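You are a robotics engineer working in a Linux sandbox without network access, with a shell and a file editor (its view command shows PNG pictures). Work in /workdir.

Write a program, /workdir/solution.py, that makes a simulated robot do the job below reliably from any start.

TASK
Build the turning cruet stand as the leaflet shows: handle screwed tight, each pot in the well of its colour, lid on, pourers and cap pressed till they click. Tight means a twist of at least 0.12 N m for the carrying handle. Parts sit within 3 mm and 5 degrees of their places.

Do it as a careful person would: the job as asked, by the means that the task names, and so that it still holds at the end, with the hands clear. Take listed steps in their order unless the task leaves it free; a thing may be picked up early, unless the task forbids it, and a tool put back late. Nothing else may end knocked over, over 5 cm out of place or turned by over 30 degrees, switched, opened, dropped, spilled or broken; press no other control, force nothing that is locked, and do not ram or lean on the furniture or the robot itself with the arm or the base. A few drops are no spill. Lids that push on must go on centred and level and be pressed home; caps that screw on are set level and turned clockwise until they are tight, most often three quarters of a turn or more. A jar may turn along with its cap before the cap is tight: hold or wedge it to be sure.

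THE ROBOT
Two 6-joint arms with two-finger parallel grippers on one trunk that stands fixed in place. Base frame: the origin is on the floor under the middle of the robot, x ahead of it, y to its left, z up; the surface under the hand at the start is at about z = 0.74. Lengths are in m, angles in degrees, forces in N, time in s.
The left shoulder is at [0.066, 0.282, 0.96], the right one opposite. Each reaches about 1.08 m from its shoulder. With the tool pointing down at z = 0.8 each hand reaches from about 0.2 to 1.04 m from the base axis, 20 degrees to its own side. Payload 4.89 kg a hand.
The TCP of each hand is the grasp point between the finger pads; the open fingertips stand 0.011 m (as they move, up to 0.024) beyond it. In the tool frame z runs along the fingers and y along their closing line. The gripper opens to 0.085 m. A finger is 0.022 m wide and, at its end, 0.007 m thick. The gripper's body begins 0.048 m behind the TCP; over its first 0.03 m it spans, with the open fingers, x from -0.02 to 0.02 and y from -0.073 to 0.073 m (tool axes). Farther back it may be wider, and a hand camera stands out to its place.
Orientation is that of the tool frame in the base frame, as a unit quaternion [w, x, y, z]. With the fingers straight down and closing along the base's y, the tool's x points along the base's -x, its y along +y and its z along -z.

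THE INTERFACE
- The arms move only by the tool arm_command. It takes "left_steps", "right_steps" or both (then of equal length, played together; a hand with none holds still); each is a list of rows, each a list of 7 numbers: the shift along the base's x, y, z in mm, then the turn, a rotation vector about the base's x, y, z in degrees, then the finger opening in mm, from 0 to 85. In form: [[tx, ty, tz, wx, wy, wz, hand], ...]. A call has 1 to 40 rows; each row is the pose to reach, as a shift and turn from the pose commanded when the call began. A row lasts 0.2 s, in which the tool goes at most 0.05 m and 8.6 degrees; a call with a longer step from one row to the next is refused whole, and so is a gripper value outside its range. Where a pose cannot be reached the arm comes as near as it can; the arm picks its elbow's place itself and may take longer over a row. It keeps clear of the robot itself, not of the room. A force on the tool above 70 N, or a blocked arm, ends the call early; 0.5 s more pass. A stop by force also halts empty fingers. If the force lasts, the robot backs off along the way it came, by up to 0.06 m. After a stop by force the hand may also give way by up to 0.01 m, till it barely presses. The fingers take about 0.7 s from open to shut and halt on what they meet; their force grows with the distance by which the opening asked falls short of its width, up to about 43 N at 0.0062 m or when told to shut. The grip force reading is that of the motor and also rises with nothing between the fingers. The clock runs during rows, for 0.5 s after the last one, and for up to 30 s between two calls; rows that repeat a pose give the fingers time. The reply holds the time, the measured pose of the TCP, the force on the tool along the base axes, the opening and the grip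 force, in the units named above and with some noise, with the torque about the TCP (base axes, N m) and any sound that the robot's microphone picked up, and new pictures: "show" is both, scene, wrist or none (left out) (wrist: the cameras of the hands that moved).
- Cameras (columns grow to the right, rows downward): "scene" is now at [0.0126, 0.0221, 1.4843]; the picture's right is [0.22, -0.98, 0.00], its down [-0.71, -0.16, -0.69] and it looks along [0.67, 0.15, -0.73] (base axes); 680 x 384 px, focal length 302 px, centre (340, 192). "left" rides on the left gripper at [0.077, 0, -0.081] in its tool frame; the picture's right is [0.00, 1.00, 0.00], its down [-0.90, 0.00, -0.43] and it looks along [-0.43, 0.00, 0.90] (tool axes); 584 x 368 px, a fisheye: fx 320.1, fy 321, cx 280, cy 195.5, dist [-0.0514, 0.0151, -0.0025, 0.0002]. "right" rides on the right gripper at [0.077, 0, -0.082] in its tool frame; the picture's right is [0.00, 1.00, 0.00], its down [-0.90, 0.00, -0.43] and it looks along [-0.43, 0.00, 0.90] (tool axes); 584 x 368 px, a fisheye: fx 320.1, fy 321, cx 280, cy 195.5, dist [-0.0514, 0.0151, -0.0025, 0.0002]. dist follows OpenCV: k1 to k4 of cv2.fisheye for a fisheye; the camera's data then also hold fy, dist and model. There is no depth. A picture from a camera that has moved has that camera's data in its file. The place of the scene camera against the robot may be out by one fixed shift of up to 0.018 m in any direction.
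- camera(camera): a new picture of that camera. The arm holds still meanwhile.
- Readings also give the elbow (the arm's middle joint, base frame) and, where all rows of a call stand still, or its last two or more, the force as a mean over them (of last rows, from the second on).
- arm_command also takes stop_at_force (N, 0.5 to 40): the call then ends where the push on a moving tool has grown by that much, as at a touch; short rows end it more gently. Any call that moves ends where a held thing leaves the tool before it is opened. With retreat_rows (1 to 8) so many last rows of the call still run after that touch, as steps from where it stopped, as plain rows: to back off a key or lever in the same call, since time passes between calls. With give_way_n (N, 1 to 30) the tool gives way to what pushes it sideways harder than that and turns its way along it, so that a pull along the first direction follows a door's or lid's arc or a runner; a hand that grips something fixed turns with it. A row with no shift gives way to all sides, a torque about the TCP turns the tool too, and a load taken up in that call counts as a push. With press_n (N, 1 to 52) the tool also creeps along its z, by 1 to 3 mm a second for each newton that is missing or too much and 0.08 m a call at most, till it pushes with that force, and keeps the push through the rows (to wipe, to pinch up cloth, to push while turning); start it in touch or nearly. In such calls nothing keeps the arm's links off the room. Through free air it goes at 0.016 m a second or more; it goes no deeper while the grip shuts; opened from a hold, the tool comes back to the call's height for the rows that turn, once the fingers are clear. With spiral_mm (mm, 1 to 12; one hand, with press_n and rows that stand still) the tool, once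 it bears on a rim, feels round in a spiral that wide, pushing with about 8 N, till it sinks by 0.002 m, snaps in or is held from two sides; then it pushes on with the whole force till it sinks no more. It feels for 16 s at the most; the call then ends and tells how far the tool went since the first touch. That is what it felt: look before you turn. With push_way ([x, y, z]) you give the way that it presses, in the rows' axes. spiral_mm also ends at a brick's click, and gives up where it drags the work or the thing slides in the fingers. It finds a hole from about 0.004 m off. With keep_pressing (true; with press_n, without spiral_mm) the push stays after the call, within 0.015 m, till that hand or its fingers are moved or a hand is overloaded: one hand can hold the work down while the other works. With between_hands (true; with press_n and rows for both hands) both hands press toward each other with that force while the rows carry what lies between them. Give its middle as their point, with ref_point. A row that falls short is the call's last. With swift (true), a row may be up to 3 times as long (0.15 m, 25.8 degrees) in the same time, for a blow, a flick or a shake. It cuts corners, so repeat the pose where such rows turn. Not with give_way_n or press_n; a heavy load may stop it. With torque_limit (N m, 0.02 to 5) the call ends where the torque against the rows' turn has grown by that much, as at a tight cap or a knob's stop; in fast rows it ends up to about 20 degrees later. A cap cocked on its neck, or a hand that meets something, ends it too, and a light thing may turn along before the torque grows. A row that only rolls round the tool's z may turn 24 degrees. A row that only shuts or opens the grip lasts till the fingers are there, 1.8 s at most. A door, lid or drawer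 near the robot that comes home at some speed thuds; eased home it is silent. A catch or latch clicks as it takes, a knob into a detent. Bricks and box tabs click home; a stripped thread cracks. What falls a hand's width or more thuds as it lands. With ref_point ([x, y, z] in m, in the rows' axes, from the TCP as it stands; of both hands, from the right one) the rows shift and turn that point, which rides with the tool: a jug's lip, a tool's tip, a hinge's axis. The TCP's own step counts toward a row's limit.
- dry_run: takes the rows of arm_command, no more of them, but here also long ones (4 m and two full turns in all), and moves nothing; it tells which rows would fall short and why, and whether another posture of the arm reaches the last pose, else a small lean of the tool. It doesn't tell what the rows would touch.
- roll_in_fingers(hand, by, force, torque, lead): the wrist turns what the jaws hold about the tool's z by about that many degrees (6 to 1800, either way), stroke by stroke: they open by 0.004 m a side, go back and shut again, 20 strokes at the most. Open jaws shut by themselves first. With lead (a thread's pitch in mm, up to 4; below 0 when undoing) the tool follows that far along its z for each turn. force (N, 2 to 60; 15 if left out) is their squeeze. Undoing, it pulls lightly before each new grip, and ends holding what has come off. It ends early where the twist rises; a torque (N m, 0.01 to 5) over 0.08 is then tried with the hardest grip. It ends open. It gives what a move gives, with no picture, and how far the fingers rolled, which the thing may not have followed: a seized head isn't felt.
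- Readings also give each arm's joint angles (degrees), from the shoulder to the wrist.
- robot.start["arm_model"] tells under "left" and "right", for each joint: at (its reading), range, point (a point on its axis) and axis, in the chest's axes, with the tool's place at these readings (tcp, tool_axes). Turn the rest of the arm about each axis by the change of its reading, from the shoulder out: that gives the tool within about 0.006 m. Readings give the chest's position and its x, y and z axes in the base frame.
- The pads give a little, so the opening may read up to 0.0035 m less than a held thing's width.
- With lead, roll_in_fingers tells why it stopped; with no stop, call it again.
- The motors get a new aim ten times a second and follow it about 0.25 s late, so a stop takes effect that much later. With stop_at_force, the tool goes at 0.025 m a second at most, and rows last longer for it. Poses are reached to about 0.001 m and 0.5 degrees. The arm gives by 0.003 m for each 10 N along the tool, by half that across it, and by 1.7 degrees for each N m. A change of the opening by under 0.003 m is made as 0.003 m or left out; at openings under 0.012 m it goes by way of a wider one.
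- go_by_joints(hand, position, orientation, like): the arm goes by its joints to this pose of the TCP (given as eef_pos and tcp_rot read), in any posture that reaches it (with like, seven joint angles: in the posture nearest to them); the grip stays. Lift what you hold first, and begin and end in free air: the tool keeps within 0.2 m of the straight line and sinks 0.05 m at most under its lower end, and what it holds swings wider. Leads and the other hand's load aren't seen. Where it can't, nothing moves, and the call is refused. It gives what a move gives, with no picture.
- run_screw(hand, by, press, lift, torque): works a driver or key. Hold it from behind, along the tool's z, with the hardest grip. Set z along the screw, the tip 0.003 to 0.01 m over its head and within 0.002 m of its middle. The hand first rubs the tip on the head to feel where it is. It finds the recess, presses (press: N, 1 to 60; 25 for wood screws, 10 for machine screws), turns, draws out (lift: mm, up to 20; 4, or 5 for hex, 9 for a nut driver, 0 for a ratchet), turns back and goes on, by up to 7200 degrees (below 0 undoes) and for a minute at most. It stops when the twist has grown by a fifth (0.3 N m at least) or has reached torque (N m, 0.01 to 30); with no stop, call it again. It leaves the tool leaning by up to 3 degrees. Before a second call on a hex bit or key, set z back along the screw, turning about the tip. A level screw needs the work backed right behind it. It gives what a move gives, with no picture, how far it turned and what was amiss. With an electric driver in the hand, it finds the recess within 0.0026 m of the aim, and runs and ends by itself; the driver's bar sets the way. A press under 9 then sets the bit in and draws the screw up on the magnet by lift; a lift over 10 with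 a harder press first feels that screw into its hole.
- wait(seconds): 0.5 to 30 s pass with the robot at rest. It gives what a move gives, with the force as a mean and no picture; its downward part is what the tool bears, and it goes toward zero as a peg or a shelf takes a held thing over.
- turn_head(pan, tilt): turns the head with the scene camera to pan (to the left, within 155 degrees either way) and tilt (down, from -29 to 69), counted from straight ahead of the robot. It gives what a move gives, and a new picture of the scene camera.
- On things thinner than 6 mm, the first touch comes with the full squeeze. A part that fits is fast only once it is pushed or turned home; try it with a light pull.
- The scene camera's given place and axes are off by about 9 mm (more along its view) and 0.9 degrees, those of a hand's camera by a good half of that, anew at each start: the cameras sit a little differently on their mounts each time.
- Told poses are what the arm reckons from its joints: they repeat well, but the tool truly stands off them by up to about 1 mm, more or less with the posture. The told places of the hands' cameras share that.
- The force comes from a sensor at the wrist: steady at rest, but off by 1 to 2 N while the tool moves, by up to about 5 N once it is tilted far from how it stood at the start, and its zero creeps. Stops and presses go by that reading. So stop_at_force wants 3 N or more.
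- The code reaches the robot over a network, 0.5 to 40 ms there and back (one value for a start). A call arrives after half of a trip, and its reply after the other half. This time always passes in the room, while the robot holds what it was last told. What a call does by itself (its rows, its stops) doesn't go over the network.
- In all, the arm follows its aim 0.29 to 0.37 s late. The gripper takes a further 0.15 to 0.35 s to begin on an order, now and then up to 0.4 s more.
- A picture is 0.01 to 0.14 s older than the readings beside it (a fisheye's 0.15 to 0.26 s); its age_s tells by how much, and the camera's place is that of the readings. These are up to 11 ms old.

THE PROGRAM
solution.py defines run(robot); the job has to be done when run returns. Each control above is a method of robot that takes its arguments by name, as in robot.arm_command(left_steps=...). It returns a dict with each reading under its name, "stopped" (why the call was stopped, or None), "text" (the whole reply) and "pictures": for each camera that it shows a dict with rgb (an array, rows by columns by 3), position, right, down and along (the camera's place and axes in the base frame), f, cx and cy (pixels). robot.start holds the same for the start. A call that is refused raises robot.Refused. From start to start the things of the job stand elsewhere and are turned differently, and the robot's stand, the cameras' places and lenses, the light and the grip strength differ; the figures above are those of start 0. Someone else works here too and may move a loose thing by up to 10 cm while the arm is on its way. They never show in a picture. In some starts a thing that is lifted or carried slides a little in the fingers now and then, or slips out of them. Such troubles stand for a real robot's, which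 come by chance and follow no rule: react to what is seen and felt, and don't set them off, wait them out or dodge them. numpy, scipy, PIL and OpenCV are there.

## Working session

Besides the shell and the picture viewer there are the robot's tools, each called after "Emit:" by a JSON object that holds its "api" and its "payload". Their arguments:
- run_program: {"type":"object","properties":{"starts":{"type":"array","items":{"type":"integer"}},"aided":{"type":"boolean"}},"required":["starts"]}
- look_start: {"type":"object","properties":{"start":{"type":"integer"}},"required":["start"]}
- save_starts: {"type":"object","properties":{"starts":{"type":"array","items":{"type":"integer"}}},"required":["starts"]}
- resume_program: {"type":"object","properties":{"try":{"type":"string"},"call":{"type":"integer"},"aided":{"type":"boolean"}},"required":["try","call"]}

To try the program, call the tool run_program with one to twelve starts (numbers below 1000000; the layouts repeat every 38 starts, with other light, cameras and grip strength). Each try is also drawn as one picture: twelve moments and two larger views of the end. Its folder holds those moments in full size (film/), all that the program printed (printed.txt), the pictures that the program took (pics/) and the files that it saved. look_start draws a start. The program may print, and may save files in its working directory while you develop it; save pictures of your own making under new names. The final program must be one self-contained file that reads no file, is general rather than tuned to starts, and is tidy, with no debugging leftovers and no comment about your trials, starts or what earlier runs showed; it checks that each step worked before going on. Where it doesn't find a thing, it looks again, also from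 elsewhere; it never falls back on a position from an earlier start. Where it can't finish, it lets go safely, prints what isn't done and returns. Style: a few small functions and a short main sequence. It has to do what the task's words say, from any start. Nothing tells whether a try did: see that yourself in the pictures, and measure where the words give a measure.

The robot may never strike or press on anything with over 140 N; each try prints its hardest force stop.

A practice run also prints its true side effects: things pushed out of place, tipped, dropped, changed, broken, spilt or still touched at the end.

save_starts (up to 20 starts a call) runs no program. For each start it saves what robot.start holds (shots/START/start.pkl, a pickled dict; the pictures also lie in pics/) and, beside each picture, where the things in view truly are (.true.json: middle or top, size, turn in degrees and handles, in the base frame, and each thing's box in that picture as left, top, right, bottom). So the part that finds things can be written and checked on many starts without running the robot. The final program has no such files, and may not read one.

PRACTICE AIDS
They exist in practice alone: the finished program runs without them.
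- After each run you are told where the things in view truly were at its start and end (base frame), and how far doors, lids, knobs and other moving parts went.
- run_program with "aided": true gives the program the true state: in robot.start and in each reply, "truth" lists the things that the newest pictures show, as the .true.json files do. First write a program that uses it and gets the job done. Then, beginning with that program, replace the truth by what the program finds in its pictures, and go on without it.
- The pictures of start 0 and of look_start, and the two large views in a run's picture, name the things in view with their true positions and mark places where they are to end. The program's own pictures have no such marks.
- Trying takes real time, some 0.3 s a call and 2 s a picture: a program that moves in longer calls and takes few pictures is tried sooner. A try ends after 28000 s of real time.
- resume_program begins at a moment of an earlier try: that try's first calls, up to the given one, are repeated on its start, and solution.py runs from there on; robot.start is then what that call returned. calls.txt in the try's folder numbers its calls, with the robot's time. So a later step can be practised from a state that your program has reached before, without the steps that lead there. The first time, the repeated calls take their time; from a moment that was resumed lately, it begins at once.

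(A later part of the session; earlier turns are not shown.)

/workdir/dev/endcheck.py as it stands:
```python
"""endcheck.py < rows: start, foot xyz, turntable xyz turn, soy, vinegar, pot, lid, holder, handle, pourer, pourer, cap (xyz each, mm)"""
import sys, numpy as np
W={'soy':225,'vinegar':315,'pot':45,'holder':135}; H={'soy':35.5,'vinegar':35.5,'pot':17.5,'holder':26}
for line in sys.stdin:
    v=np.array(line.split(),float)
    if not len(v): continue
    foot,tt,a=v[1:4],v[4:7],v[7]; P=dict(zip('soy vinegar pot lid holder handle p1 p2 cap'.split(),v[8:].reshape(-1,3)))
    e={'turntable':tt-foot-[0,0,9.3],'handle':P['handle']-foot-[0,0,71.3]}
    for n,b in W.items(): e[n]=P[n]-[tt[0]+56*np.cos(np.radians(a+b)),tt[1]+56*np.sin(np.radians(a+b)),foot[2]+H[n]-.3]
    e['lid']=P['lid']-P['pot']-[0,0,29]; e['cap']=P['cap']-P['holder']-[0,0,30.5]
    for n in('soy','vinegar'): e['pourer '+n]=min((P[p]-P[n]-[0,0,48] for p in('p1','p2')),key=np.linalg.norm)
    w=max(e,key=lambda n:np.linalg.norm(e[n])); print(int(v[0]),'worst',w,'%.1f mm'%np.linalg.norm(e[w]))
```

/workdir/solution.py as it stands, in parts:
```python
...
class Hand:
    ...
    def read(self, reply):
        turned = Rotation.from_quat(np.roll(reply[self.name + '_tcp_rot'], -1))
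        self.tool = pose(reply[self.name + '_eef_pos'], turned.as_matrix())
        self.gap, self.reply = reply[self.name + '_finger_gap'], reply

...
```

View /workdir/runs/028_start2069/film.png

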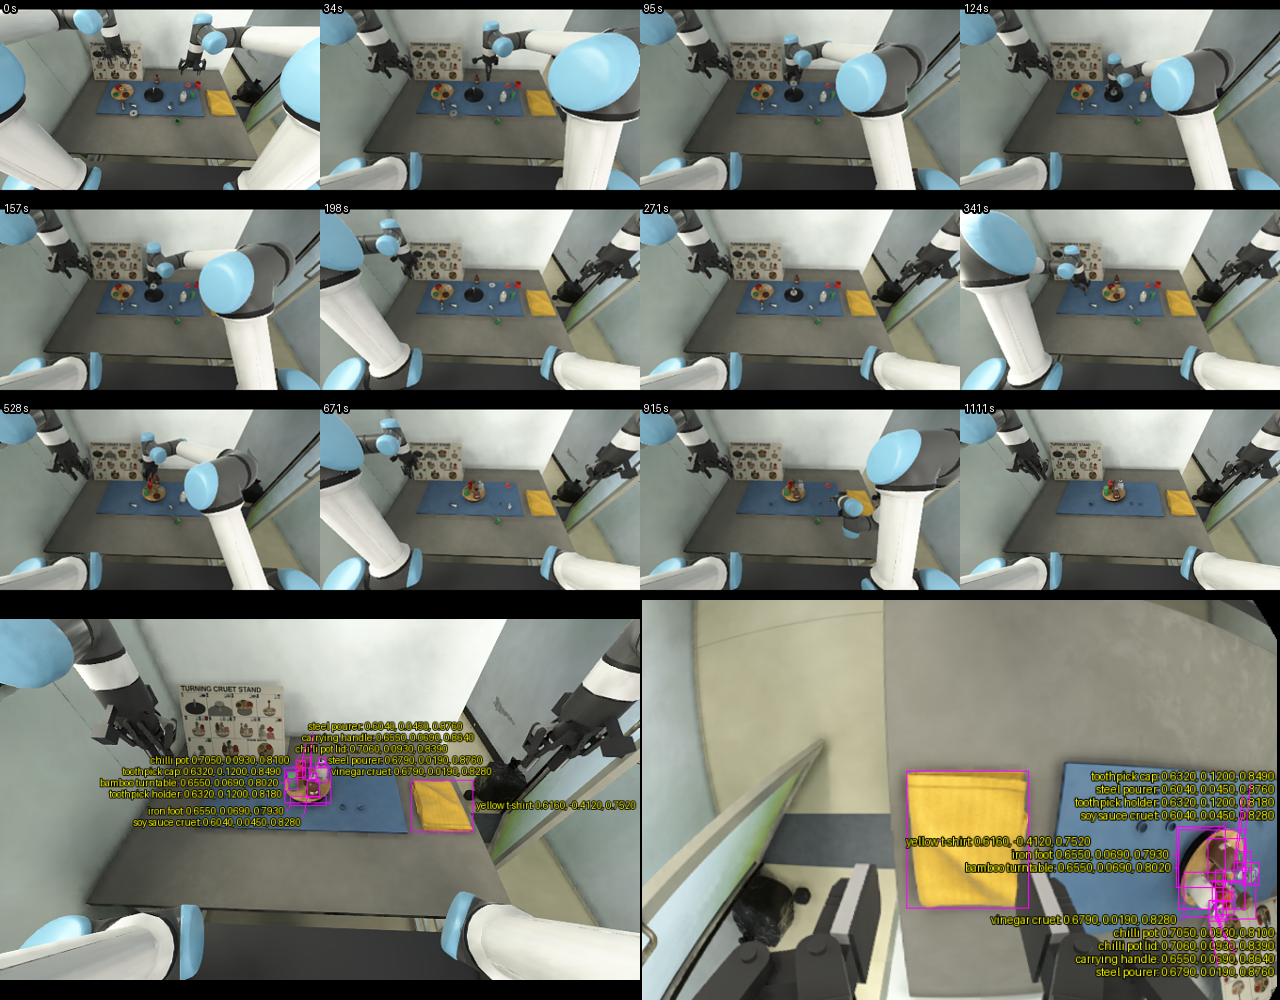

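Emit:
{"api": "run_program", "payload": {"starts": [3061,3062,3063,3064,3066,3067,3068,3069,3070,3071,3074,3075]}}

```text
start 3061: the program ran to its end; ended at 1045 s after 408 calls; force stops 0; side effects: none; picture: runs/029_start3061/film.png
truly, at the start (base frame, m): iron foot middle [0.792, 0.18, 0.793], turned 59.0 degrees; bearing ring middle [0.623, 0.159, 0.757], turned 31.0 degrees; bamboo turntable middle [0.775, 0.456, 0.772], turned 92.0 degrees; soy sauce cruet middle [0.514, -0.002, 0.762], turned 91.0 degrees; vinegar cruet middle [0.861, -0.038, 0.791], turned 76.0 degrees; chilli pot middle [0.83, -0.121, 0.773], turned -45.0 degrees; chilli pot lid middle [0.647, 0.008, 0.767], turned 1.0 degrees; toothpick holder middle [0.972, -0.191, 0.756], turned 86.0 degrees; carrying handle middle [0.627, 0.341, 0.765], turned -79.0 degrees; steel pourer middle [0.677, -0.12, 0.764], turned -21.0 degrees; steel pourer middle [0.848, 0.032, 0.764], turned 3.0 degrees; toothpick cap middle [0.732, 0.033, 0.761], turned 137.0 degrees; blue board middle [0.745, 0.138, 0.753], turned -90.0 degrees; yellow t-shirt middle [0.716, -0.362, 0.752], its own corners (two of the hem, then the upper outer ends) [[0.591, -0.291, 0.742], [0.604, -0.288, 0.752], [0.692, -0.372, 0.756], [0.697, -0.388, 0.745]], the middle of its top edge [0.618, -0.433, 0.749], 25% lying open
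truly, at the end (base frame, m): iron foot middle [0.792, 0.18, 0.793], turned 58.0 degrees; bamboo turntable middle [0.792, 0.18, 0.802], turned 64.0 degrees; soy sauce cruet middle [0.81, 0.128, 0.828], turned 139.0 degrees; vinegar cruet middle [0.844, 0.198, 0.828], turned -57.0 degrees; chilli pot middle [0.774, 0.232, 0.81], turned -115.0 degrees; chilli pot lid middle [0.774, 0.233, 0.839], turned -48.0 degrees; toothpick holder middle [0.74, 0.163, 0.818], turned 60.0 degrees; carrying handle middle [0.792, 0.18, 0.864], turned 142.0 degrees; steel pourer middle [0.844, 0.198, 0.876], turned 39.0 degrees; steel pourer middle [0.81, 0.128, 0.876], turned -33.0 degrees; toothpick cap middle [0.74, 0.163, 0.849], turned 170.0 degrees
While at the ring: a part has slipped.
The cruet stand is built.

start 3062: the program ran to its end; ended at 1013 s after 400 calls; force stops 0; side effects: none; picture: runs/029_start3062/film.png
truly, at the start (base frame, m): iron foot middle [0.819, 0.259, 0.793], turned 89.0 degrees; bearing ring middle [0.831, -0.012, 0.757], turned 18.0 degrees; bamboo turntable middle [0.831, 0.504, 0.772], turned -46.0 degrees; soy sauce cruet middle [0.866, -0.09, 0.791], turned -158.0 degrees; vinegar cruet middle [0.943, 0.17, 0.791], turned 27.0 degrees; chilli pot middle [0.949, 0.245, 0.773], turned 125.0 degrees; chilli pot lid middle [0.949, -0.122, 0.767], turned -130.0 degrees; toothpick holder middle [0.676, 0.095, 0.781], turned -32.0 degrees; carrying handle middle [0.679, 0.48, 0.765], turned 16.0 degrees; steel pourer middle [0.765, -0.088, 0.764], turned 43.0 degrees; steel pourer middle [0.763, 0.037, 0.764], turned 21.0 degrees; toothpick cap middle [0.701, 0.212, 0.761], turned -49.0 degrees; blue board middle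 [0.793, 0.228, 0.753], turned -90.0 degrees; yellow t-shirt middle [0.766, -0.262, 0.752], its own corners (two of the hem, then the upper outer ends) [[0.641, -0.191, 0.742], [0.654, -0.188, 0.752], [0.742, -0.272, 0.756], [0.747, -0.288, 0.745]], the middle of its top edge [0.668, -0.333, 0.749], 25% lying open
truly, at the end (base frame, m): iron foot middle [0.82, 0.259, 0.793], turned 89.0 degrees; bamboo turntable middle [0.819, 0.259, 0.802], turned -69.0 degrees; soy sauce cruet middle [0.769, 0.281, 0.828], turned -119.0 degrees; vinegar cruet middle [0.798, 0.208, 0.828], turned 110.0 degrees; chilli pot middle [0.87, 0.236, 0.81], turned -15.0 degrees; chilli pot lid middle [0.871, 0.235, 0.839], turned 51.0 degrees; toothpick holder middle [0.843, 0.31, 0.818], turned -133.0 degrees; carrying handle middle [0.82, 0.259, 0.864], turned 30.0 degrees; steel pourer middle [0.798, 0.208, 0.876], turned -70.0 degrees; steel pourer middle [0.769, 0.281, 0.876], turned -153.0 degrees; toothpick cap middle [0.843, 0.31, 0.849], turned -135.0 degrees
While at the ring: the fingers did not shut on the ring as they should.
The cruet stand is built.

start 3063: the program ran to its end; ended at 940 s after 348 calls; force stops 0; side effects: none; picture: runs/029_start3063/film.png
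truly, at the start (base frame, m): iron foot middle [0.773, 0.219, 0.793], turned -90.0 degrees; bearing ring middle [0.649, 0.227, 0.757], turned 25.0 degrees; bamboo turntable middle [0.814, 0.561, 0.772], turned 5.0 degrees; soy sauce cruet middle [0.838, 0.092, 0.791], turned 127.0 degrees; vinegar cruet middle [0.752, 0.009, 0.791], turned -168.0 degrees; chilli pot middle [0.862, -0.147, 0.773], turned -14.0 degrees; chilli pot lid middle [0.699, -0.128, 0.767], turned 59.0 degrees; toothpick holder middle [0.638, 0.114, 0.781], turned -52.0 degrees; carrying handle middle [0.673, 0.452, 0.765], turned -96.0 degrees; steel pourer middle [0.883, 0.171, 0.764], turned -60.0 degrees; steel pourer middle [0.906, 0.001, 0.764], turned -114.0 degrees; toothpick cap middle [0.735, -0.055, 0.761], turned 77.0 degrees; blue board middle [0.743, 0.219, 0.753], turned -90.0 degrees; yellow t-shirt middle [0.716, -0.262, 0.752], its own corners (two of the hem, then the upper outer ends) [[0.591, -0.191, 0.742], [0.604, -0.188, 0.752], [0.692, -0.272, 0.756], [0.697, -0.288, 0.745]], the middle of its top edge [0.618, -0.333, 0.749], 25% lying open
truly, at the end (base frame, m): iron foot middle [0.773, 0.219, 0.793], turned -90.0 degrees; bamboo turntable middle [0.774, 0.218, 0.802], turned -22.0 degrees; soy sauce cruet middle [0.723, 0.197, 0.828], turned 165.0 degrees; vinegar cruet middle [0.795, 0.167, 0.828], turned -49.0 degrees; chilli pot middle [0.825, 0.239, 0.81], turned -113.0 degrees; chilli pot lid middle [0.825, 0.24, 0.839], turned -62.0 degrees; toothpick holder middle [0.752, 0.271, 0.818], turned -101.0 degrees; carrying handle middle [0.773, 0.219, 0.864], turned 157.0 degrees; steel pourer middle [0.723, 0.197, 0.876], turned 109.0 degrees; steel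 pourer middle [0.795, 0.167, 0.876], turned -10.0 degrees; toothpick cap middle [0.752, 0.271, 0.849], turned 37.0 degrees
While at the pourer 2: the pourer 2 is no longer where it was.
The cruet stand is built.

start 3064: the program ran to its end; ended at 773 s after 311 calls; force stops 0; side effects: none; picture: runs/029_start3064/film.png
truly, at the start (base frame, m): iron foot middle [0.675, 0.138, 0.793], turned -90.0 degrees; bearing ring middle [0.551, 0.121, 0.757], turned -119.0 degrees; bamboo turntable middle [0.629, 0.426, 0.772], turned 80.0 degrees; soy sauce cruet middle [0.693, 0.017, 0.791], turned 35.0 degrees; vinegar cruet middle [0.72, -0.157, 0.791], turned -85.0 degrees; chilli pot middle [0.558, -0.175, 0.773], turned -46.0 degrees; chilli pot lid middle [0.673, -0.219, 0.767], turned -87.0 degrees; toothpick holder middle [0.794, 0.16, 0.781], turned 121.0 degrees; carrying handle middle [0.488, 0.267, 0.765], turned 106.0 degrees; steel pourer middle [0.662, -0.143, 0.764], turned -30.0 degrees; steel pourer middle [0.807, 0.1, 0.764], turned -48.0 degrees; toothpick cap middle [0.589, -0.052, 0.761], turned -157.0 degrees; blue board middle [0.645, 0.138, 0.753], turned -90.0 degrees; yellow t-shirt middle [0.616, -0.362, 0.752], its own corners (two of the hem, then the upper outer ends) [[0.491, -0.291, 0.742], [0.504, -0.288, 0.752], [0.592, -0.372, 0.756], [0.597, -0.388, 0.745]], the middle of its top edge [0.518, -0.433, 0.749], 25% lying open; cruet stand leaflet middle [0.919, 0.438, 0.873], turned -90.0 degrees
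truly, at the end (base frame, m): iron foot middle [0.675, 0.138, 0.793], turned -90.0 degrees; bamboo turntable middle [0.675, 0.138, 0.802], turned 46.0 degrees; soy sauce cruet middle [0.677, 0.083, 0.828], turned 138.0 degrees; vinegar cruet middle [0.731, 0.139, 0.828], turned 140.0 degrees; chilli pot middle [0.674, 0.194, 0.81], turned -104.0 degrees; chilli pot lid middle [0.675, 0.195, 0.839], turned -135.0 degrees; toothpick holder middle [0.62, 0.137, 0.818], turned 134.0 degrees; carrying handle middle [0.675, 0.138, 0.864], turned -162.0 degrees; steel pourer middle [0.731, 0.139, 0.876], turned 71.0 degrees; steel pourer middle [0.677, 0.083, 0.876], turned -66.0 degrees; toothpick cap middle [0.62, 0.137, 0.849], turned -50.0 degrees; yellow t-shirt middle [0.616, -0.362, 0.752], its own corners (two of the hem, then the upper outer ends) [[0.491, -0.291, 0.742], [0.504, -0.288, 0.752], [0.592, -0.372, 0.756], [0.597, -0.388, 0.745]], the middle of its top edge [0.518, -0.433, 0.749], 25% lying open
The cruet stand is built.

start 3066: the program ran to its end; ended at 808 s after 311 calls; force stops 0; side effects: none; picture: runs/029_start3066/film.png
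truly, at the start (base frame, m): iron foot middle [0.728, 0.249, 0.793], turned -1.0 degrees; bearing ring middle [0.852, 0.264, 0.757], turned 170.0 degrees; bamboo turntable middle [0.76, 0.53, 0.772], turned 85.0 degrees; soy sauce cruet middle [0.848, 0.18, 0.791], turned 71.0 degrees; vinegar cruet middle [0.751, -0.138, 0.791], turned -7.0 degrees; chilli pot middle [0.854, 0.095, 0.773], turned 96.0 degrees; chilli pot lid middle [0.685, 0.07, 0.767], turned -174.0 degrees; toothpick holder middle [0.544, 0.086, 0.781], turned -146.0 degrees; carrying handle middle [0.634, 0.359, 0.765], turned 38.0 degrees; steel pourer middle [0.738, 0.035, 0.764], turned -52.0 degrees; steel pourer middle [0.607, 0.126, 0.764], turned 4.0 degrees; toothpick cap middle [0.788, -0.039, 0.761], turned -96.0 degrees; yellow t-shirt middle [0.666, -0.261, 0.752], its own corners (two of the hem, then the upper outer ends) [[0.541, -0.19, 0.742], [0.554, -0.187, 0.752], [0.642, -0.272, 0.756], [0.647, -0.288, 0.745]], the middle of its top edge [0.568, -0.333, 0.749], 25% lying open; blue board middle [0.688, 0.227, 0.753], turned -90.0 degrees; cruet stand leaflet middle [0.968, 0.538, 0.873], turned -90.0 degrees
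truly, at the end (base frame, m): iron foot middle [0.728, 0.249, 0.793], turned -1.0 degrees; bamboo turntable middle [0.729, 0.249, 0.802], turned 70.0 degrees; soy sauce cruet middle [0.752, 0.198, 0.828], turned -137.0 degrees; vinegar cruet middle [0.779, 0.272, 0.828], turned -133.0 degrees; chilli pot middle [0.705, 0.3, 0.81], turned 54.0 degrees; chilli pot lid middle [0.705, 0.3, 0.839], turned 151.0 degrees; toothpick holder middle [0.679, 0.226, 0.818], turned -88.0 degrees; carrying handle middle [0.728, 0.249, 0.864], turned -151.0 degrees; steel pourer middle [0.752, 0.198, 0.876], turned 16.0 degrees; steel pourer middle [0.779, 0.272, 0.876], turned -4.0 degrees; toothpick cap middle [0.679, 0.226, 0.849], turned -49.0 degrees
The cruet stand is built.

start 3067: the program ran to its end; ended at 897 s after 341 calls; force stops 0; side effects: none; picture: runs/029_start3067/film.png
truly, at the start (base frame, m): iron foot middle [0.725, 0.188, 0.793], turned -90.0 degrees; bearing ring middle [0.593, 0.204, 0.757], turned -45.0 degrees; bamboo turntable middle [0.738, 0.413, 0.772], turned 110.0 degrees; soy sauce cruet middle [0.765, 0.051, 0.791], turned 42.0 degrees; vinegar cruet middle [0.862, -0.257, 0.762], turned -177.0 degrees; chilli pot middle [0.753, -0.08, 0.773], turned 11.0 degrees; chilli pot lid middle [0.683, 0.04, 0.767], turned 84.0 degrees; toothpick holder middle [0.911, -0.066, 0.756], turned 81.0 degrees; carrying handle middle [0.587, 0.428, 0.765], turned -157.0 degrees; steel pourer middle [0.831, 0.137, 0.764], turned 18.0 degrees; steel pourer middle [0.686, -0.18, 0.764], turned 27.0 degrees; toothpick cap middle [0.575, 0.054, 0.761], turned -19.0 degrees; yellow t-shirt middle [0.666, -0.312, 0.752], its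 own corners (two of the hem, then the upper outer ends) [[0.541, -0.241, 0.742], [0.554, -0.238, 0.752], [0.642, -0.322, 0.756], [0.647, -0.338, 0.745]], the middle of its top edge [0.568, -0.383, 0.749], 25% lying open; blue board middle [0.695, 0.188, 0.753], turned -90.0 degrees; cruet stand leaflet middle [0.969, 0.488, 0.873], turned -90.0 degrees
truly, at the end (base frame, m): iron foot middle [0.725, 0.188, 0.793], turned -90.0 degrees; bamboo turntable middle [0.724, 0.188, 0.802], turned 87.0 degrees; soy sauce cruet middle [0.761, 0.146, 0.828], turned -149.0 degrees; vinegar cruet middle [0.766, 0.224, 0.828], turned 87.0 degrees; chilli pot middle [0.688, 0.229, 0.81], turned -8.0 degrees; chilli pot lid middle [0.688, 0.23, 0.839], turned 66.0 degrees; toothpick holder middle [0.682, 0.15, 0.819], turned -100.0 degrees; carrying handle middle [0.725, 0.188, 0.864], turned 159.0 degrees; steel pourer middle [0.761, 0.146, 0.876], turned -12.0 degrees; steel pourer middle [0.766, 0.224, 0.876], turned 30.0 degrees; toothpick cap middle [0.682, 0.15, 0.849], turned 57.0 degrees
While at the pot: the pot is not home.
The cruet stand is built.

start 3068: the program ran to its end; ended at 870 s after 349 calls; force stops 0; side effects: none; picture: runs/029_start3068/film.png
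truly, at the start (base frame, m): iron foot middle [0.699, 0.133, 0.793], turned 84.0 degrees; bearing ring middle [0.652, 0.274, 0.757], turned 178.0 degrees; bamboo turntable middle [0.719, 0.468, 0.772], turned -99.0 degrees; soy sauce cruet middle [0.912, -0.084, 0.791], turned 75.0 degrees; vinegar cruet middle [0.904, 0.135, 0.791], turned -54.0 degrees; chilli pot middle [0.934, 0.052, 0.767], turned 133.0 degrees; chilli pot lid middle [0.623, 0.013, 0.767], turned -177.0 degrees; carrying handle middle [0.558, 0.341, 0.758], turned 169.0 degrees; steel pourer middle [0.702, -0.09, 0.764], turned -26.0 degrees; steel pourer middle [0.788, -0.197, 0.752], turned -179.0 degrees; toothpick cap middle [0.703, -0.028, 0.761], turned -15.0 degrees; yellow t-shirt middle [0.716, -0.312, 0.752], its own corners (two of the hem, then the upper outer ends) [[0.591, -0.241, 0.742], [0.604, -0.238, 0.752], [0.692, -0.322, 0.756], [0.697, -0.338, 0.745]], the middle of its top edge [0.618, -0.383, 0.749], 25% lying open; blue board middle [0.745, 0.188, 0.753], turned -90.0 degrees
truly, at the end (base frame, m): iron foot middle [0.699, 0.133, 0.793], turned 84.0 degrees; bamboo turntable middle [0.699, 0.133, 0.802], turned -132.0 degrees; soy sauce cruet middle [0.697, 0.189, 0.828], turned 26.0 degrees; vinegar cruet middle [0.644, 0.13, 0.828], turned -47.0 degrees; chilli pot middle [0.702, 0.078, 0.81], turned -152.0 degrees; chilli pot lid middle [0.703, 0.077, 0.839], turned -63.0 degrees; toothpick holder middle [0.756, 0.136, 0.818], turned 22.0 degrees; carrying handle middle [0.699, 0.133, 0.864], turned 172.0 degrees; steel pourer middle [0.697, 0.189, 0.876], turned 106.0 degrees; steel pourer middle [0.644, 0.13, 0.876], turned -78.0 degrees; toothpick cap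 middle [0.756, 0.136, 0.849], turned -169.0 degrees
The cruet stand is built.

start 3069: the program ran to its end; ended at 1045 s after 409 calls; force stops 0; side effects: none; picture: runs/029_start3069/film.png
truly, at the start (base frame, m): iron foot middle [0.775, 0.138, 0.793], turned -90.0 degrees; bearing ring middle [0.899, 0.158, 0.757], turned 89.0 degrees; bamboo turntable middle [0.782, 0.437, 0.772], turned -44.0 degrees; soy sauce cruet middle [0.842, -0.087, 0.791], turned 38.0 degrees; vinegar cruet middle [0.984, 0.043, 0.762], turned -89.0 degrees; chilli pot middle [0.89, -0.171, 0.773], turned 83.0 degrees; chilli pot lid middle [0.77, -0.245, 0.762], turned -105.0 degrees; toothpick holder middle [0.659, 0.154, 0.781], turned -4.0 degrees; carrying handle middle [0.618, 0.345, 0.765], turned -12.0 degrees; steel pourer middle [0.729, 0.029, 0.764], turned 43.0 degrees; steel pourer middle [0.653, -0.175, 0.764], turned -8.0 degrees; toothpick cap middle [0.787, -0.014, 0.761], turned -30.0 degrees; yellow t-shirt middle [0.716, -0.361, 0.752], its own corners (two of the hem, then the upper outer ends) [[0.591, -0.29, 0.742], [0.604, -0.287, 0.752], [0.692, -0.372, 0.756], [0.697, -0.388, 0.745]], the middle of its top edge [0.618, -0.433, 0.749], 25% lying open; blue board middle [0.745, 0.138, 0.753], turned -90.0 degrees; cruet stand leaflet middle [1.019, 0.438, 0.873], turned -90.0 degrees
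truly, at the end (base frame, m): iron foot middle [0.775, 0.138, 0.793], turned -90.0 degrees; bamboo turntable middle [0.775, 0.138, 0.802], turned -70.0 degrees; soy sauce cruet middle [0.725, 0.161, 0.828], turned 12.0 degrees; vinegar cruet middle [0.751, 0.087, 0.828], turned -82.0 degrees; chilli pot middle [0.825, 0.114, 0.81], turned -93.0 degrees; chilli pot lid middle [0.826, 0.113, 0.839], turned 167.0 degrees; toothpick holder middle [0.8, 0.189, 0.818], turned -114.0 degrees; carrying handle middle [0.775, 0.138, 0.864], turned 2.0 degrees; steel pourer middle [0.751, 0.087, 0.876], turned -87.0 degrees; steel pourer middle [0.725, 0.161, 0.876], turned -134.0 degrees; toothpick cap middle [0.8, 0.189, 0.849], turned -121.0 degrees
While at the vinegar: a part has slipped.
The cruet stand is built.

start 3070: the program ran to its end; ended at 862 s after 329 calls; force stops 0; side effects: none; picture: runs/029_start3070/film.png
truly, at the start (base frame, m): iron foot middle [0.675, 0.238, 0.793], turned -90.0 degrees; bearing ring middle [0.522, 0.254, 0.757], turned -48.0 degrees; bamboo turntable middle [0.691, 0.569, 0.772], turned 82.0 degrees; soy sauce cruet middle [0.652, 0.009, 0.791], turned -98.0 degrees; vinegar cruet middle [0.791, 0.01, 0.791], turned 73.0 degrees; chilli pot middle [0.574, -0.076, 0.773], turned -91.0 degrees; chilli pot lid middle [0.51, 0.075, 0.767], turned -75.0 degrees; toothpick holder middle [0.756, -0.088, 0.781], turned -97.0 degrees; carrying handle middle [0.519, 0.45, 0.765], turned -5.0 degrees; steel pourer middle [0.61, 0.112, 0.764], turned 17.0 degrees; steel pourer middle [0.837, 0.09, 0.752], turned -56.0 degrees; toothpick cap middle [0.799, 0.28, 0.761], turned -129.0 degrees; blue board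 middle [0.645, 0.238, 0.753], turned -90.0 degrees; yellow t-shirt middle [0.616, -0.262, 0.752], its own corners (two of the hem, then the upper outer ends) [[0.491, -0.191, 0.742], [0.504, -0.188, 0.752], [0.592, -0.272, 0.756], [0.597, -0.288, 0.745]], the middle of its top edge [0.518, -0.333, 0.749], 25% lying open; cruet stand leaflet middle [0.919, 0.538, 0.873], turned -90.0 degrees
truly, at the end (base frame, m): iron foot middle [0.675, 0.238, 0.793], turned -90.0 degrees; bamboo turntable middle [0.675, 0.238, 0.802], turned 68.0 degrees; soy sauce cruet middle [0.697, 0.188, 0.828], turned 26.0 degrees; vinegar cruet middle [0.726, 0.26, 0.828], turned -57.0 degrees; chilli pot middle [0.653, 0.29, 0.81], turned -116.0 degrees; chilli pot lid middle [0.653, 0.29, 0.839], turned -115.0 degrees; toothpick holder middle [0.624, 0.217, 0.818], turned -42.0 degrees; carrying handle middle [0.675, 0.238, 0.864], turned 27.0 degrees; steel pourer middle [0.697, 0.188, 0.876], turned 91.0 degrees; steel pourer middle [0.726, 0.26, 0.876], turned 135.0 degrees; toothpick cap middle [0.624, 0.217, 0.849], turned -131.0 degrees
While at the turntable: the turntable is no longer where it was.
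The cruet stand is built.

start 3071: the program ran to its end; ended at 951 s after 373 calls; force stops 0; side effects: none; picture: runs/029_start3071/film.png
truly, at the start (base frame, m): iron foot middle [0.772, 0.166, 0.793], turned -23.0 degrees; bearing ring middle [0.623, 0.229, 0.757], turned -90.0 degrees; bamboo turntable middle [0.744, 0.508, 0.772], turned 117.0 degrees; soy sauce cruet middle [0.882, -0.007, 0.791], turned 50.0 degrees; vinegar cruet middle [0.737, -0.021, 0.791], turned -4.0 degrees; chilli pot middle [0.909, -0.154, 0.769], turned -153.0 degrees; chilli pot lid middle [0.807, -0.071, 0.767], turned 160.0 degrees; toothpick holder middle [0.949, -0.078, 0.756], turned -88.0 degrees; carrying handle middle [0.585, 0.323, 0.765], turned -123.0 degrees; steel pourer middle [0.687, -0.162, 0.764], turned 16.0 degrees; steel pourer middle [0.834, -0.145, 0.764], turned -20.0 degrees; toothpick cap middle [0.671, -0.074, 0.761], turned -106.0 degrees; yellow t-shirt middle [0.716, -0.312, 0.752], its own corners (two of the hem, then the upper outer ends) [[0.591, -0.241, 0.742], [0.604, -0.238, 0.752], [0.692, -0.322, 0.756], [0.697, -0.338, 0.745]], the middle of its top edge [0.618, -0.383, 0.749], 25% lying open; blue board middle [0.728, 0.169, 0.753], turned -90.0 degrees
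truly, at the end (base frame, m): iron foot middle [0.771, 0.166, 0.793], turned -23.0 degrees; bamboo turntable middle [0.772, 0.167, 0.802], turned 83.0 degrees; soy sauce cruet middle [0.806, 0.123, 0.828], turned -174.0 degrees; vinegar cruet middle [0.815, 0.201, 0.828], turned -113.0 degrees; chilli pot middle [0.737, 0.21, 0.81], turned -159.0 degrees; chilli pot lid middle [0.737, 0.209, 0.839], turned 136.0 degrees; toothpick holder middle [0.728, 0.132, 0.818], turned -67.0 degrees; carrying handle middle [0.771, 0.166, 0.864], turned 136.0 degrees; steel pourer middle [0.815, 0.201, 0.876], turned 74.0 degrees; steel pourer middle [0.806, 0.123, 0.876], turned 108.0 degrees; toothpick cap middle [0.728, 0.132, 0.849], turned -14.0 degrees
While at the holder: the holder is no longer where it was.
The cruet stand is built.

start 3074: the program ran to its end; ended at 865 s after 327 calls; force stops 0; side effects: none; picture: runs/029_start3074/film.png
truly, at the start (base frame, m): iron foot middle [0.675, 0.088, 0.793], turned -90.0 degrees; bearing ring middle [0.54, 0.148, 0.757], turned -90.0 degrees; bamboo turntable middle [0.608, 0.391, 0.772], turned 112.0 degrees; soy sauce cruet middle [0.635, -0.073, 0.791], turned -27.0 degrees; vinegar cruet middle [0.791, -0.184, 0.791], turned 17.0 degrees; chilli pot middle [0.585, -0.179, 0.773], turned 85.0 degrees; chilli pot lid middle [0.499, -0.094, 0.767], turned -63.0 degrees; toothpick holder middle [0.808, 0.125, 0.781], turned -30.0 degrees; carrying handle middle [0.555, 0.228, 0.794], turned -90.0 degrees; steel pourer middle [0.552, 0.083, 0.764], turned -21.0 degrees; steel pourer middle [0.683, -0.17, 0.764], turned 19.0 degrees; toothpick cap middle [0.858, -0.011, 0.749], turned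 83.0 degrees; cruet stand leaflet middle [0.919, 0.388, 0.873], turned -90.0 degrees; yellow t-shirt middle [0.616, -0.412, 0.752], its own corners (two of the hem, then the upper outer ends) [[0.491, -0.341, 0.742], [0.504, -0.338, 0.752], [0.592, -0.422, 0.756], [0.597, -0.438, 0.745]], the middle of its top edge [0.518, -0.483, 0.749], 25% lying open; blue board middle [0.645, 0.088, 0.753], turned -90.0 degrees
truly, at the end (base frame, m): iron foot middle [0.675, 0.088, 0.793], turned -90.0 degrees; bamboo turntable middle [0.675, 0.088, 0.802], turned 89.0 degrees; soy sauce cruet middle [0.713, 0.049, 0.828], turned 85.0 degrees; vinegar cruet middle [0.714, 0.127, 0.828], turned -110.0 degrees; chilli pot middle [0.636, 0.128, 0.81], turned 28.0 degrees; chilli pot lid middle [0.635, 0.128, 0.839], turned -69.0 degrees; toothpick holder middle [0.634, 0.05, 0.819], turned 34.0 degrees; carrying handle middle [0.675, 0.088, 0.864], turned -105.0 degrees; steel pourer middle [0.713, 0.049, 0.876], turned -64.0 degrees; steel pourer middle [0.714, 0.127, 0.876], turned 44.0 degrees; toothpick cap middle [0.634, 0.05, 0.849], turned 56.0 degrees; yellow t-shirt middle [0.616, -0.412, 0.752], its own corners (two of the hem, then the upper outer ends) [[0.491, -0.341, 0.742], [0.504, -0.338, 0.752], [0.592, -0.422, 0.756], [0.597, -0.438, 0.745]], the middle of its top edge [0.518, -0.483, 0.749], 25% lying open
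While at the cap: the cap did not stay where it was put.
The cruet stand is built.

start 3075: the program ran to its end; ended at 896 s after 342 calls; force stops 0; side effects: none; picture: runs/029_start3075/film.png
truly, at the start (base frame, m): iron foot middle [0.725, 0.138, 0.793], turned -90.0 degrees; bearing ring middle [0.579, 0.173, 0.757], turned -136.0 degrees; bamboo turntable middle [0.667, 0.409, 0.772], turned 89.0 degrees; soy sauce cruet middle [0.853, -0.199, 0.791], turned -159.0 degrees; vinegar cruet middle [0.625, -0.178, 0.791], turned 150.0 degrees; chilli pot middle [0.877, -0.058, 0.769], turned -94.0 degrees; chilli pot lid middle [0.775, -0.246, 0.761], turned -91.0 degrees; toothpick holder middle [0.841, 0.056, 0.781], turned 156.0 degrees; carrying handle middle [0.525, 0.291, 0.761], turned -139.0 degrees; steel pourer middle [0.832, 0.154, 0.764], turned 0.0 degrees; steel pourer middle [0.574, -0.036, 0.765], turned 0.0 degrees; toothpick cap middle [0.581, 0.022, 0.761], turned -70.0 degrees; yellow t-shirt middle [0.666, -0.362, 0.752], its own corners (two of the hem, then the upper outer ends) [[0.541, -0.291, 0.742], [0.554, -0.288, 0.752], [0.642, -0.372, 0.756], [0.647, -0.388, 0.745]], the middle of its top edge [0.568, -0.433, 0.749], 25% lying open; blue board middle [0.695, 0.138, 0.753], turned -90.0 degrees
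truly, at the end (base frame, m): iron foot middle [0.725, 0.138, 0.793], turned -90.0 degrees; bamboo turntable middle [0.725, 0.139, 0.802], turned 60.0 degrees; soy sauce cruet middle [0.739, 0.085, 0.828], turned -31.0 degrees; vinegar cruet middle [0.778, 0.153, 0.828], turned 29.0 degrees; chilli pot middle [0.711, 0.193, 0.81], turned -147.0 degrees; chilli pot lid middle [0.711, 0.193, 0.839], turned -36.0 degrees; toothpick holder middle [0.671, 0.125, 0.819], turned -173.0 degrees; carrying handle middle [0.725, 0.138, 0.864], turned -130.0 degrees; steel pourer middle [0.739, 0.085, 0.876], turned -29.0 degrees; steel pourer middle [0.778, 0.153, 0.876], turned -28.0 degrees; toothpick cap middle [0.671, 0.125, 0.849], turned -28.0 degrees; yellow t-shirt middle [0.666, -0.362, 0.752], its own corners (two of the hem, then the upper outer ends) [[0.541, -0.291, 0.742], [0.554, -0.288, 0.752], [0.642, -0.372, 0.756], [0.647, -0.388, 0.745]], the middle of its top edge [0.568, -0.433, 0.749], 25% lying open
The cruet stand is built.
```

Emit:
{"api": "run_program", "payload": {"starts": [3076,3077]}}

```text
start 3076: the program ran to its end; ended at 1024 s after 394 calls; force stops 0; side effects: none; picture: runs/030_start3076/film.png
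truly, at the start (base frame, m): iron foot middle [0.695, 0.263, 0.793], turned -69.0 degrees; bearing ring middle [0.528, 0.263, 0.757], turned 152.0 degrees; bamboo turntable middle [0.616, 0.544, 0.772], turned -177.0 degrees; soy sauce cruet middle [0.722, 0.122, 0.791], turned -112.0 degrees; vinegar cruet middle [0.797, 0.043, 0.791], turned 1.0 degrees; chilli pot middle [0.642, 0.032, 0.773], turned -66.0 degrees; chilli pot lid middle [0.829, -0.14, 0.761], turned 110.0 degrees; toothpick holder middle [0.615, 0.127, 0.781], turned 124.0 degrees; carrying handle middle [0.577, 0.4, 0.765], turned 12.0 degrees; steel pourer middle [0.67, -0.094, 0.764], turned 25.0 degrees; steel pourer middle [0.751, -0.007, 0.765], turned -71.0 degrees; toothpick cap middle [0.51, 0.083, 0.761], turned -127.0 degrees; blue board middle [0.645, 0.238, 0.753], turned -90.0 degrees; yellow t-shirt middle [0.616, -0.262, 0.752], its own corners (two of the hem, then the upper outer ends) [[0.491, -0.191, 0.742], [0.504, -0.188, 0.752], [0.592, -0.272, 0.756], [0.597, -0.288, 0.745]], the middle of its top edge [0.518, -0.333, 0.749], 25% lying open
truly, at the end (base frame, m): iron foot middle [0.695, 0.263, 0.793], turned -69.0 degrees; bamboo turntable middle [0.695, 0.263, 0.802], turned 162.0 degrees; soy sauce cruet middle [0.744, 0.289, 0.828], turned 146.0 degrees; vinegar cruet middle [0.669, 0.312, 0.828], turned -46.0 degrees; chilli pot middle [0.645, 0.238, 0.81], turned -17.0 degrees; chilli pot lid middle [0.646, 0.238, 0.839], turned -130.0 degrees; toothpick holder middle [0.721, 0.213, 0.818], turned -117.0 degrees; carrying handle middle [0.695, 0.263, 0.864], turned -147.0 degrees; steel pourer middle [0.744, 0.289, 0.876], turned 44.0 degrees; steel pourer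 middle [0.669, 0.312, 0.876], turned 37.0 degrees; toothpick cap middle [0.721, 0.213, 0.849], turned 17.0 degrees
While at the pourer: a part has slipped.
While at the pourer: a part has slipped.
The cruet stand is built.

start 3077: the program ran to its end; ended at 801 s after 321 calls; force stops 0; side effects: none; picture: runs/030_start3077/film.png
truly, at the start (base frame, m): iron foot middle [0.828, 0.024, 0.793], turned -83.0 degrees; bearing ring middle [0.633, 0.066, 0.757], turned -109.0 degrees; bamboo turntable middle [0.65, 0.332, 0.772], turned 48.0 degrees; soy sauce cruet middle [0.752, -0.155, 0.791], turned -123.0 degrees; vinegar cruet middle [0.677, -0.054, 0.791], turned -106.0 degrees; chilli pot middle [0.877, -0.118, 0.769], turned 95.0 degrees; chilli pot lid middle [0.88, -0.284, 0.761], turned -169.0 degrees; toothpick holder middle [0.837, -0.349, 0.769], turned -72.0 degrees; carrying handle middle [0.624, 0.168, 0.765], turned 140.0 degrees; steel pourer middle [0.652, -0.258, 0.764], turned 30.0 degrees; steel pourer middle [0.717, -0.33, 0.765], turned -55.0 degrees; toothpick cap middle [0.818, -0.203, 0.761], turned -59.0 degrees; blue board middle [0.695, 0.038, 0.753], turned -90.0 degrees; yellow t-shirt middle [0.666, -0.461, 0.752], its own corners (two of the hem, then the upper outer ends) [[0.541, -0.39, 0.742], [0.554, -0.387, 0.752], [0.642, -0.472, 0.756], [0.647, -0.488, 0.745]], the middle of its top edge [0.569, -0.533, 0.749], 25% lying open
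truly, at the end (base frame, m): iron foot middle [0.435, 0.019, 0.781], turned -108.0 degrees; bamboo turntable middle [0.435, 0.02, 0.79], turned 6.0 degrees; soy sauce cruet middle [0.4, -0.024, 0.816], turned -94.0 degrees; vinegar cruet middle [0.478, -0.015, 0.816], turned 8.0 degrees; chilli pot middle [0.47, 0.063, 0.798], turned -18.0 degrees; chilli pot lid middle [0.471, 0.062, 0.827], turned 73.0 degrees; toothpick holder middle [0.391, 0.056, 0.807], turned -97.0 degrees; carrying handle middle [0.435, 0.019, 0.853], turned 123.0 degrees; steel pourer middle [0.478, -0.015, 0.864], turned -30.0 degrees; steel pourer middle [0.4, -0.024, 0.864], turned 154.0 degrees; toothpick cap middle [0.391, 0.056, 0.837], turned -91.0 degrees; yellow t-shirt middle [0.666, -0.461, 0.752], its own corners (two of the hem, then the upper outer ends) [[0.541, -0.39, 0.742], [0.554, -0.387, 0.752], [0.642, -0.472, 0.756], [0.647, -0.488, 0.745]], the middle of its top edge [0.569, -0.533, 0.749], 25% lying open
The cruet stand is built.
```

```bash
cd /workdir && python3 dev/endcheck.py <<'E'
3061 792 180 793 792 180 802 64 810 128 828 844 198 828 774 232 810 774 233 839 740 163 818 792 180 864 844 198 876 810 128 876 740 163 849
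3062 820 259 793 819 259 802 -69 769 281 828 798 208 828 870 236 810 871 235 839 843 310 818 820 259 864 798 208 876 769 281 876 843 310 849
3063 773 219 793 774 218 802 -22 723 197 828 795 167 828 825 239 810 825 240 839 752 271 818 773 219 864 723 197 876 795 167 876 752 271 849
3064 675 138 793 675 138 802 46 677 83 828 731 139 828 674 194 810 675 195 839 620 137 818 675 138 864 731 139 876 677 83 876 620 137 849
3066 728 249 793 729 249 802 70 752 198 828 779 272 828 705 300 810 705 300 839 679 226 818 728 249 864 752 198 876 779 272 876 679 226 849
3067 725 188 793 724 188 802 87 761 146 828 766 224 828 688 229 810 688 230 839 682 150 819 725 188 864 761 146 876 766 224 876 682 150 849
3068 699 133 793 699 133 802 -132 697 189 828 644 130 828 702 78 810 703 77 839 756 136 818 699 133 864 697 189 876 644 130 876 756 136 849
3069 775 138 793 775 138 802 -70 725 161 828 751 87 828 825 114 810 826 113 839 800 189 818 775 138 864 751 87 876 725 161 876 800 189 849
3070 675 238 793 675 238 802 68 697 188 828 726 260 828 653 290 810 653 290 839 624 217 818 675 238 864 697 188 876 726 260 876 624 217 849
3071 771 166 793 772 167 802 83 806 123 828 815 201 828 737 210 810 737 209 839 728 132 818 771 166 864 815 201 876 806 123 876 728 132 849
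3074 675 88 793 675 88 802 89 713 49 828 714 127 828 636 128 810 635 128 839 634 50 819 675 88 864 713 49 876 714 127 876 634 50 849
3075 725 138 793 725 139 802 60 739 85 828 778 153 828 711 193 810 711 193 839 671 125 819 725 138 864 739 85 876 778 153 876 671 125 849
E
cmp solution.py dev/tidy_v2.py && echo same; grep -nE "open\(|pickle|truth|imwrite|\.save|sleep|TODO|debug|trial" solution.py; grep -n "print(" solution.py; grep -n "^ *#" solution.py; python3 -m pyflakes solution.py 2>&1 | head; python3 - <<'E'
import ast,re
s=open('/workdir/solution.py').read(); t=ast.parse(s)
names=[n.name for n in ast.walk(t) if isinstance(n,(ast.FunctionDef,ast.ClassDef))]+[x.id for n in t.body if isinstance(n,ast.Assign) for g in n.targets for x in ast.walk(g) if isinstance(x,ast.Name)]
print('unused:',[n for n in set(names) if len(re.findall(r'\b'+n+r'\b',s))<2])
E
```

```text
3061 worst holder 1.7 mm
3062 worst vinegar 1.8 mm
3063 worst holder 1.6 mm
3064 worst soy 1.4 mm
3066 worst holder 1.2 mm
3067 worst pot 1.6 mm
3068 worst lid 1.4 mm
3069 worst holder 1.5 mm
3070 worst soy 1.6 mm
3071 worst turntable 1.4 mm
3074 worst soy 1.6 mm
3075 worst vinegar 1.2 mm
same
1461:            print(f'While at the {name}: {trouble}.')
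1487:        print(f'Stopped: {trouble}.')
1488:    print('Not done: ' + ', '.join(to_do) if to_do else 'The cruet stand is built.')
16:# ---------------------------------------------------------------- poses (4 x 4 matrices)
73:# ---------------------------------------------------------------- the parts' shapes
225:# Where the fingers take a part: its width there, the heights of the grip and of the two ends of the straight wall,
226:# and how far at most the fingertips pass the grip's middle.
233:# In the leaflet's order: what each part goes on, how high above that one's underside it ends up,
234:# and how far above its seat it first meets it.
242:# The tilts at which a part comes to rest on its side, and those at which it can be put down; from 50 the lid rights itself.
270:# ---------------------------------------------------------------- pictures and the fit of shapes to them
274:# Logarithms of red over green, blue over green and brightness, in a picture whose board has BOARD_LIGHT: means, spreads.
486:# ---------------------------------------------------------------- the arms
659:# ---------------------------------------------------------------- finding the parts
957:# ---------------------------------------------------------------- planning grasps and ways
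1166:# ---------------------------------------------------------------- getting about and looking
1169:# Where each hand takes its pictures of the bench: how far left of the board's middle, and along which bearing.
1229:# ---------------------------------------------------------------- taking parts and putting them down
1319:# ---------------------------------------------------------------- building the stand
python3.13: No module named pyflakes
unused: []
```

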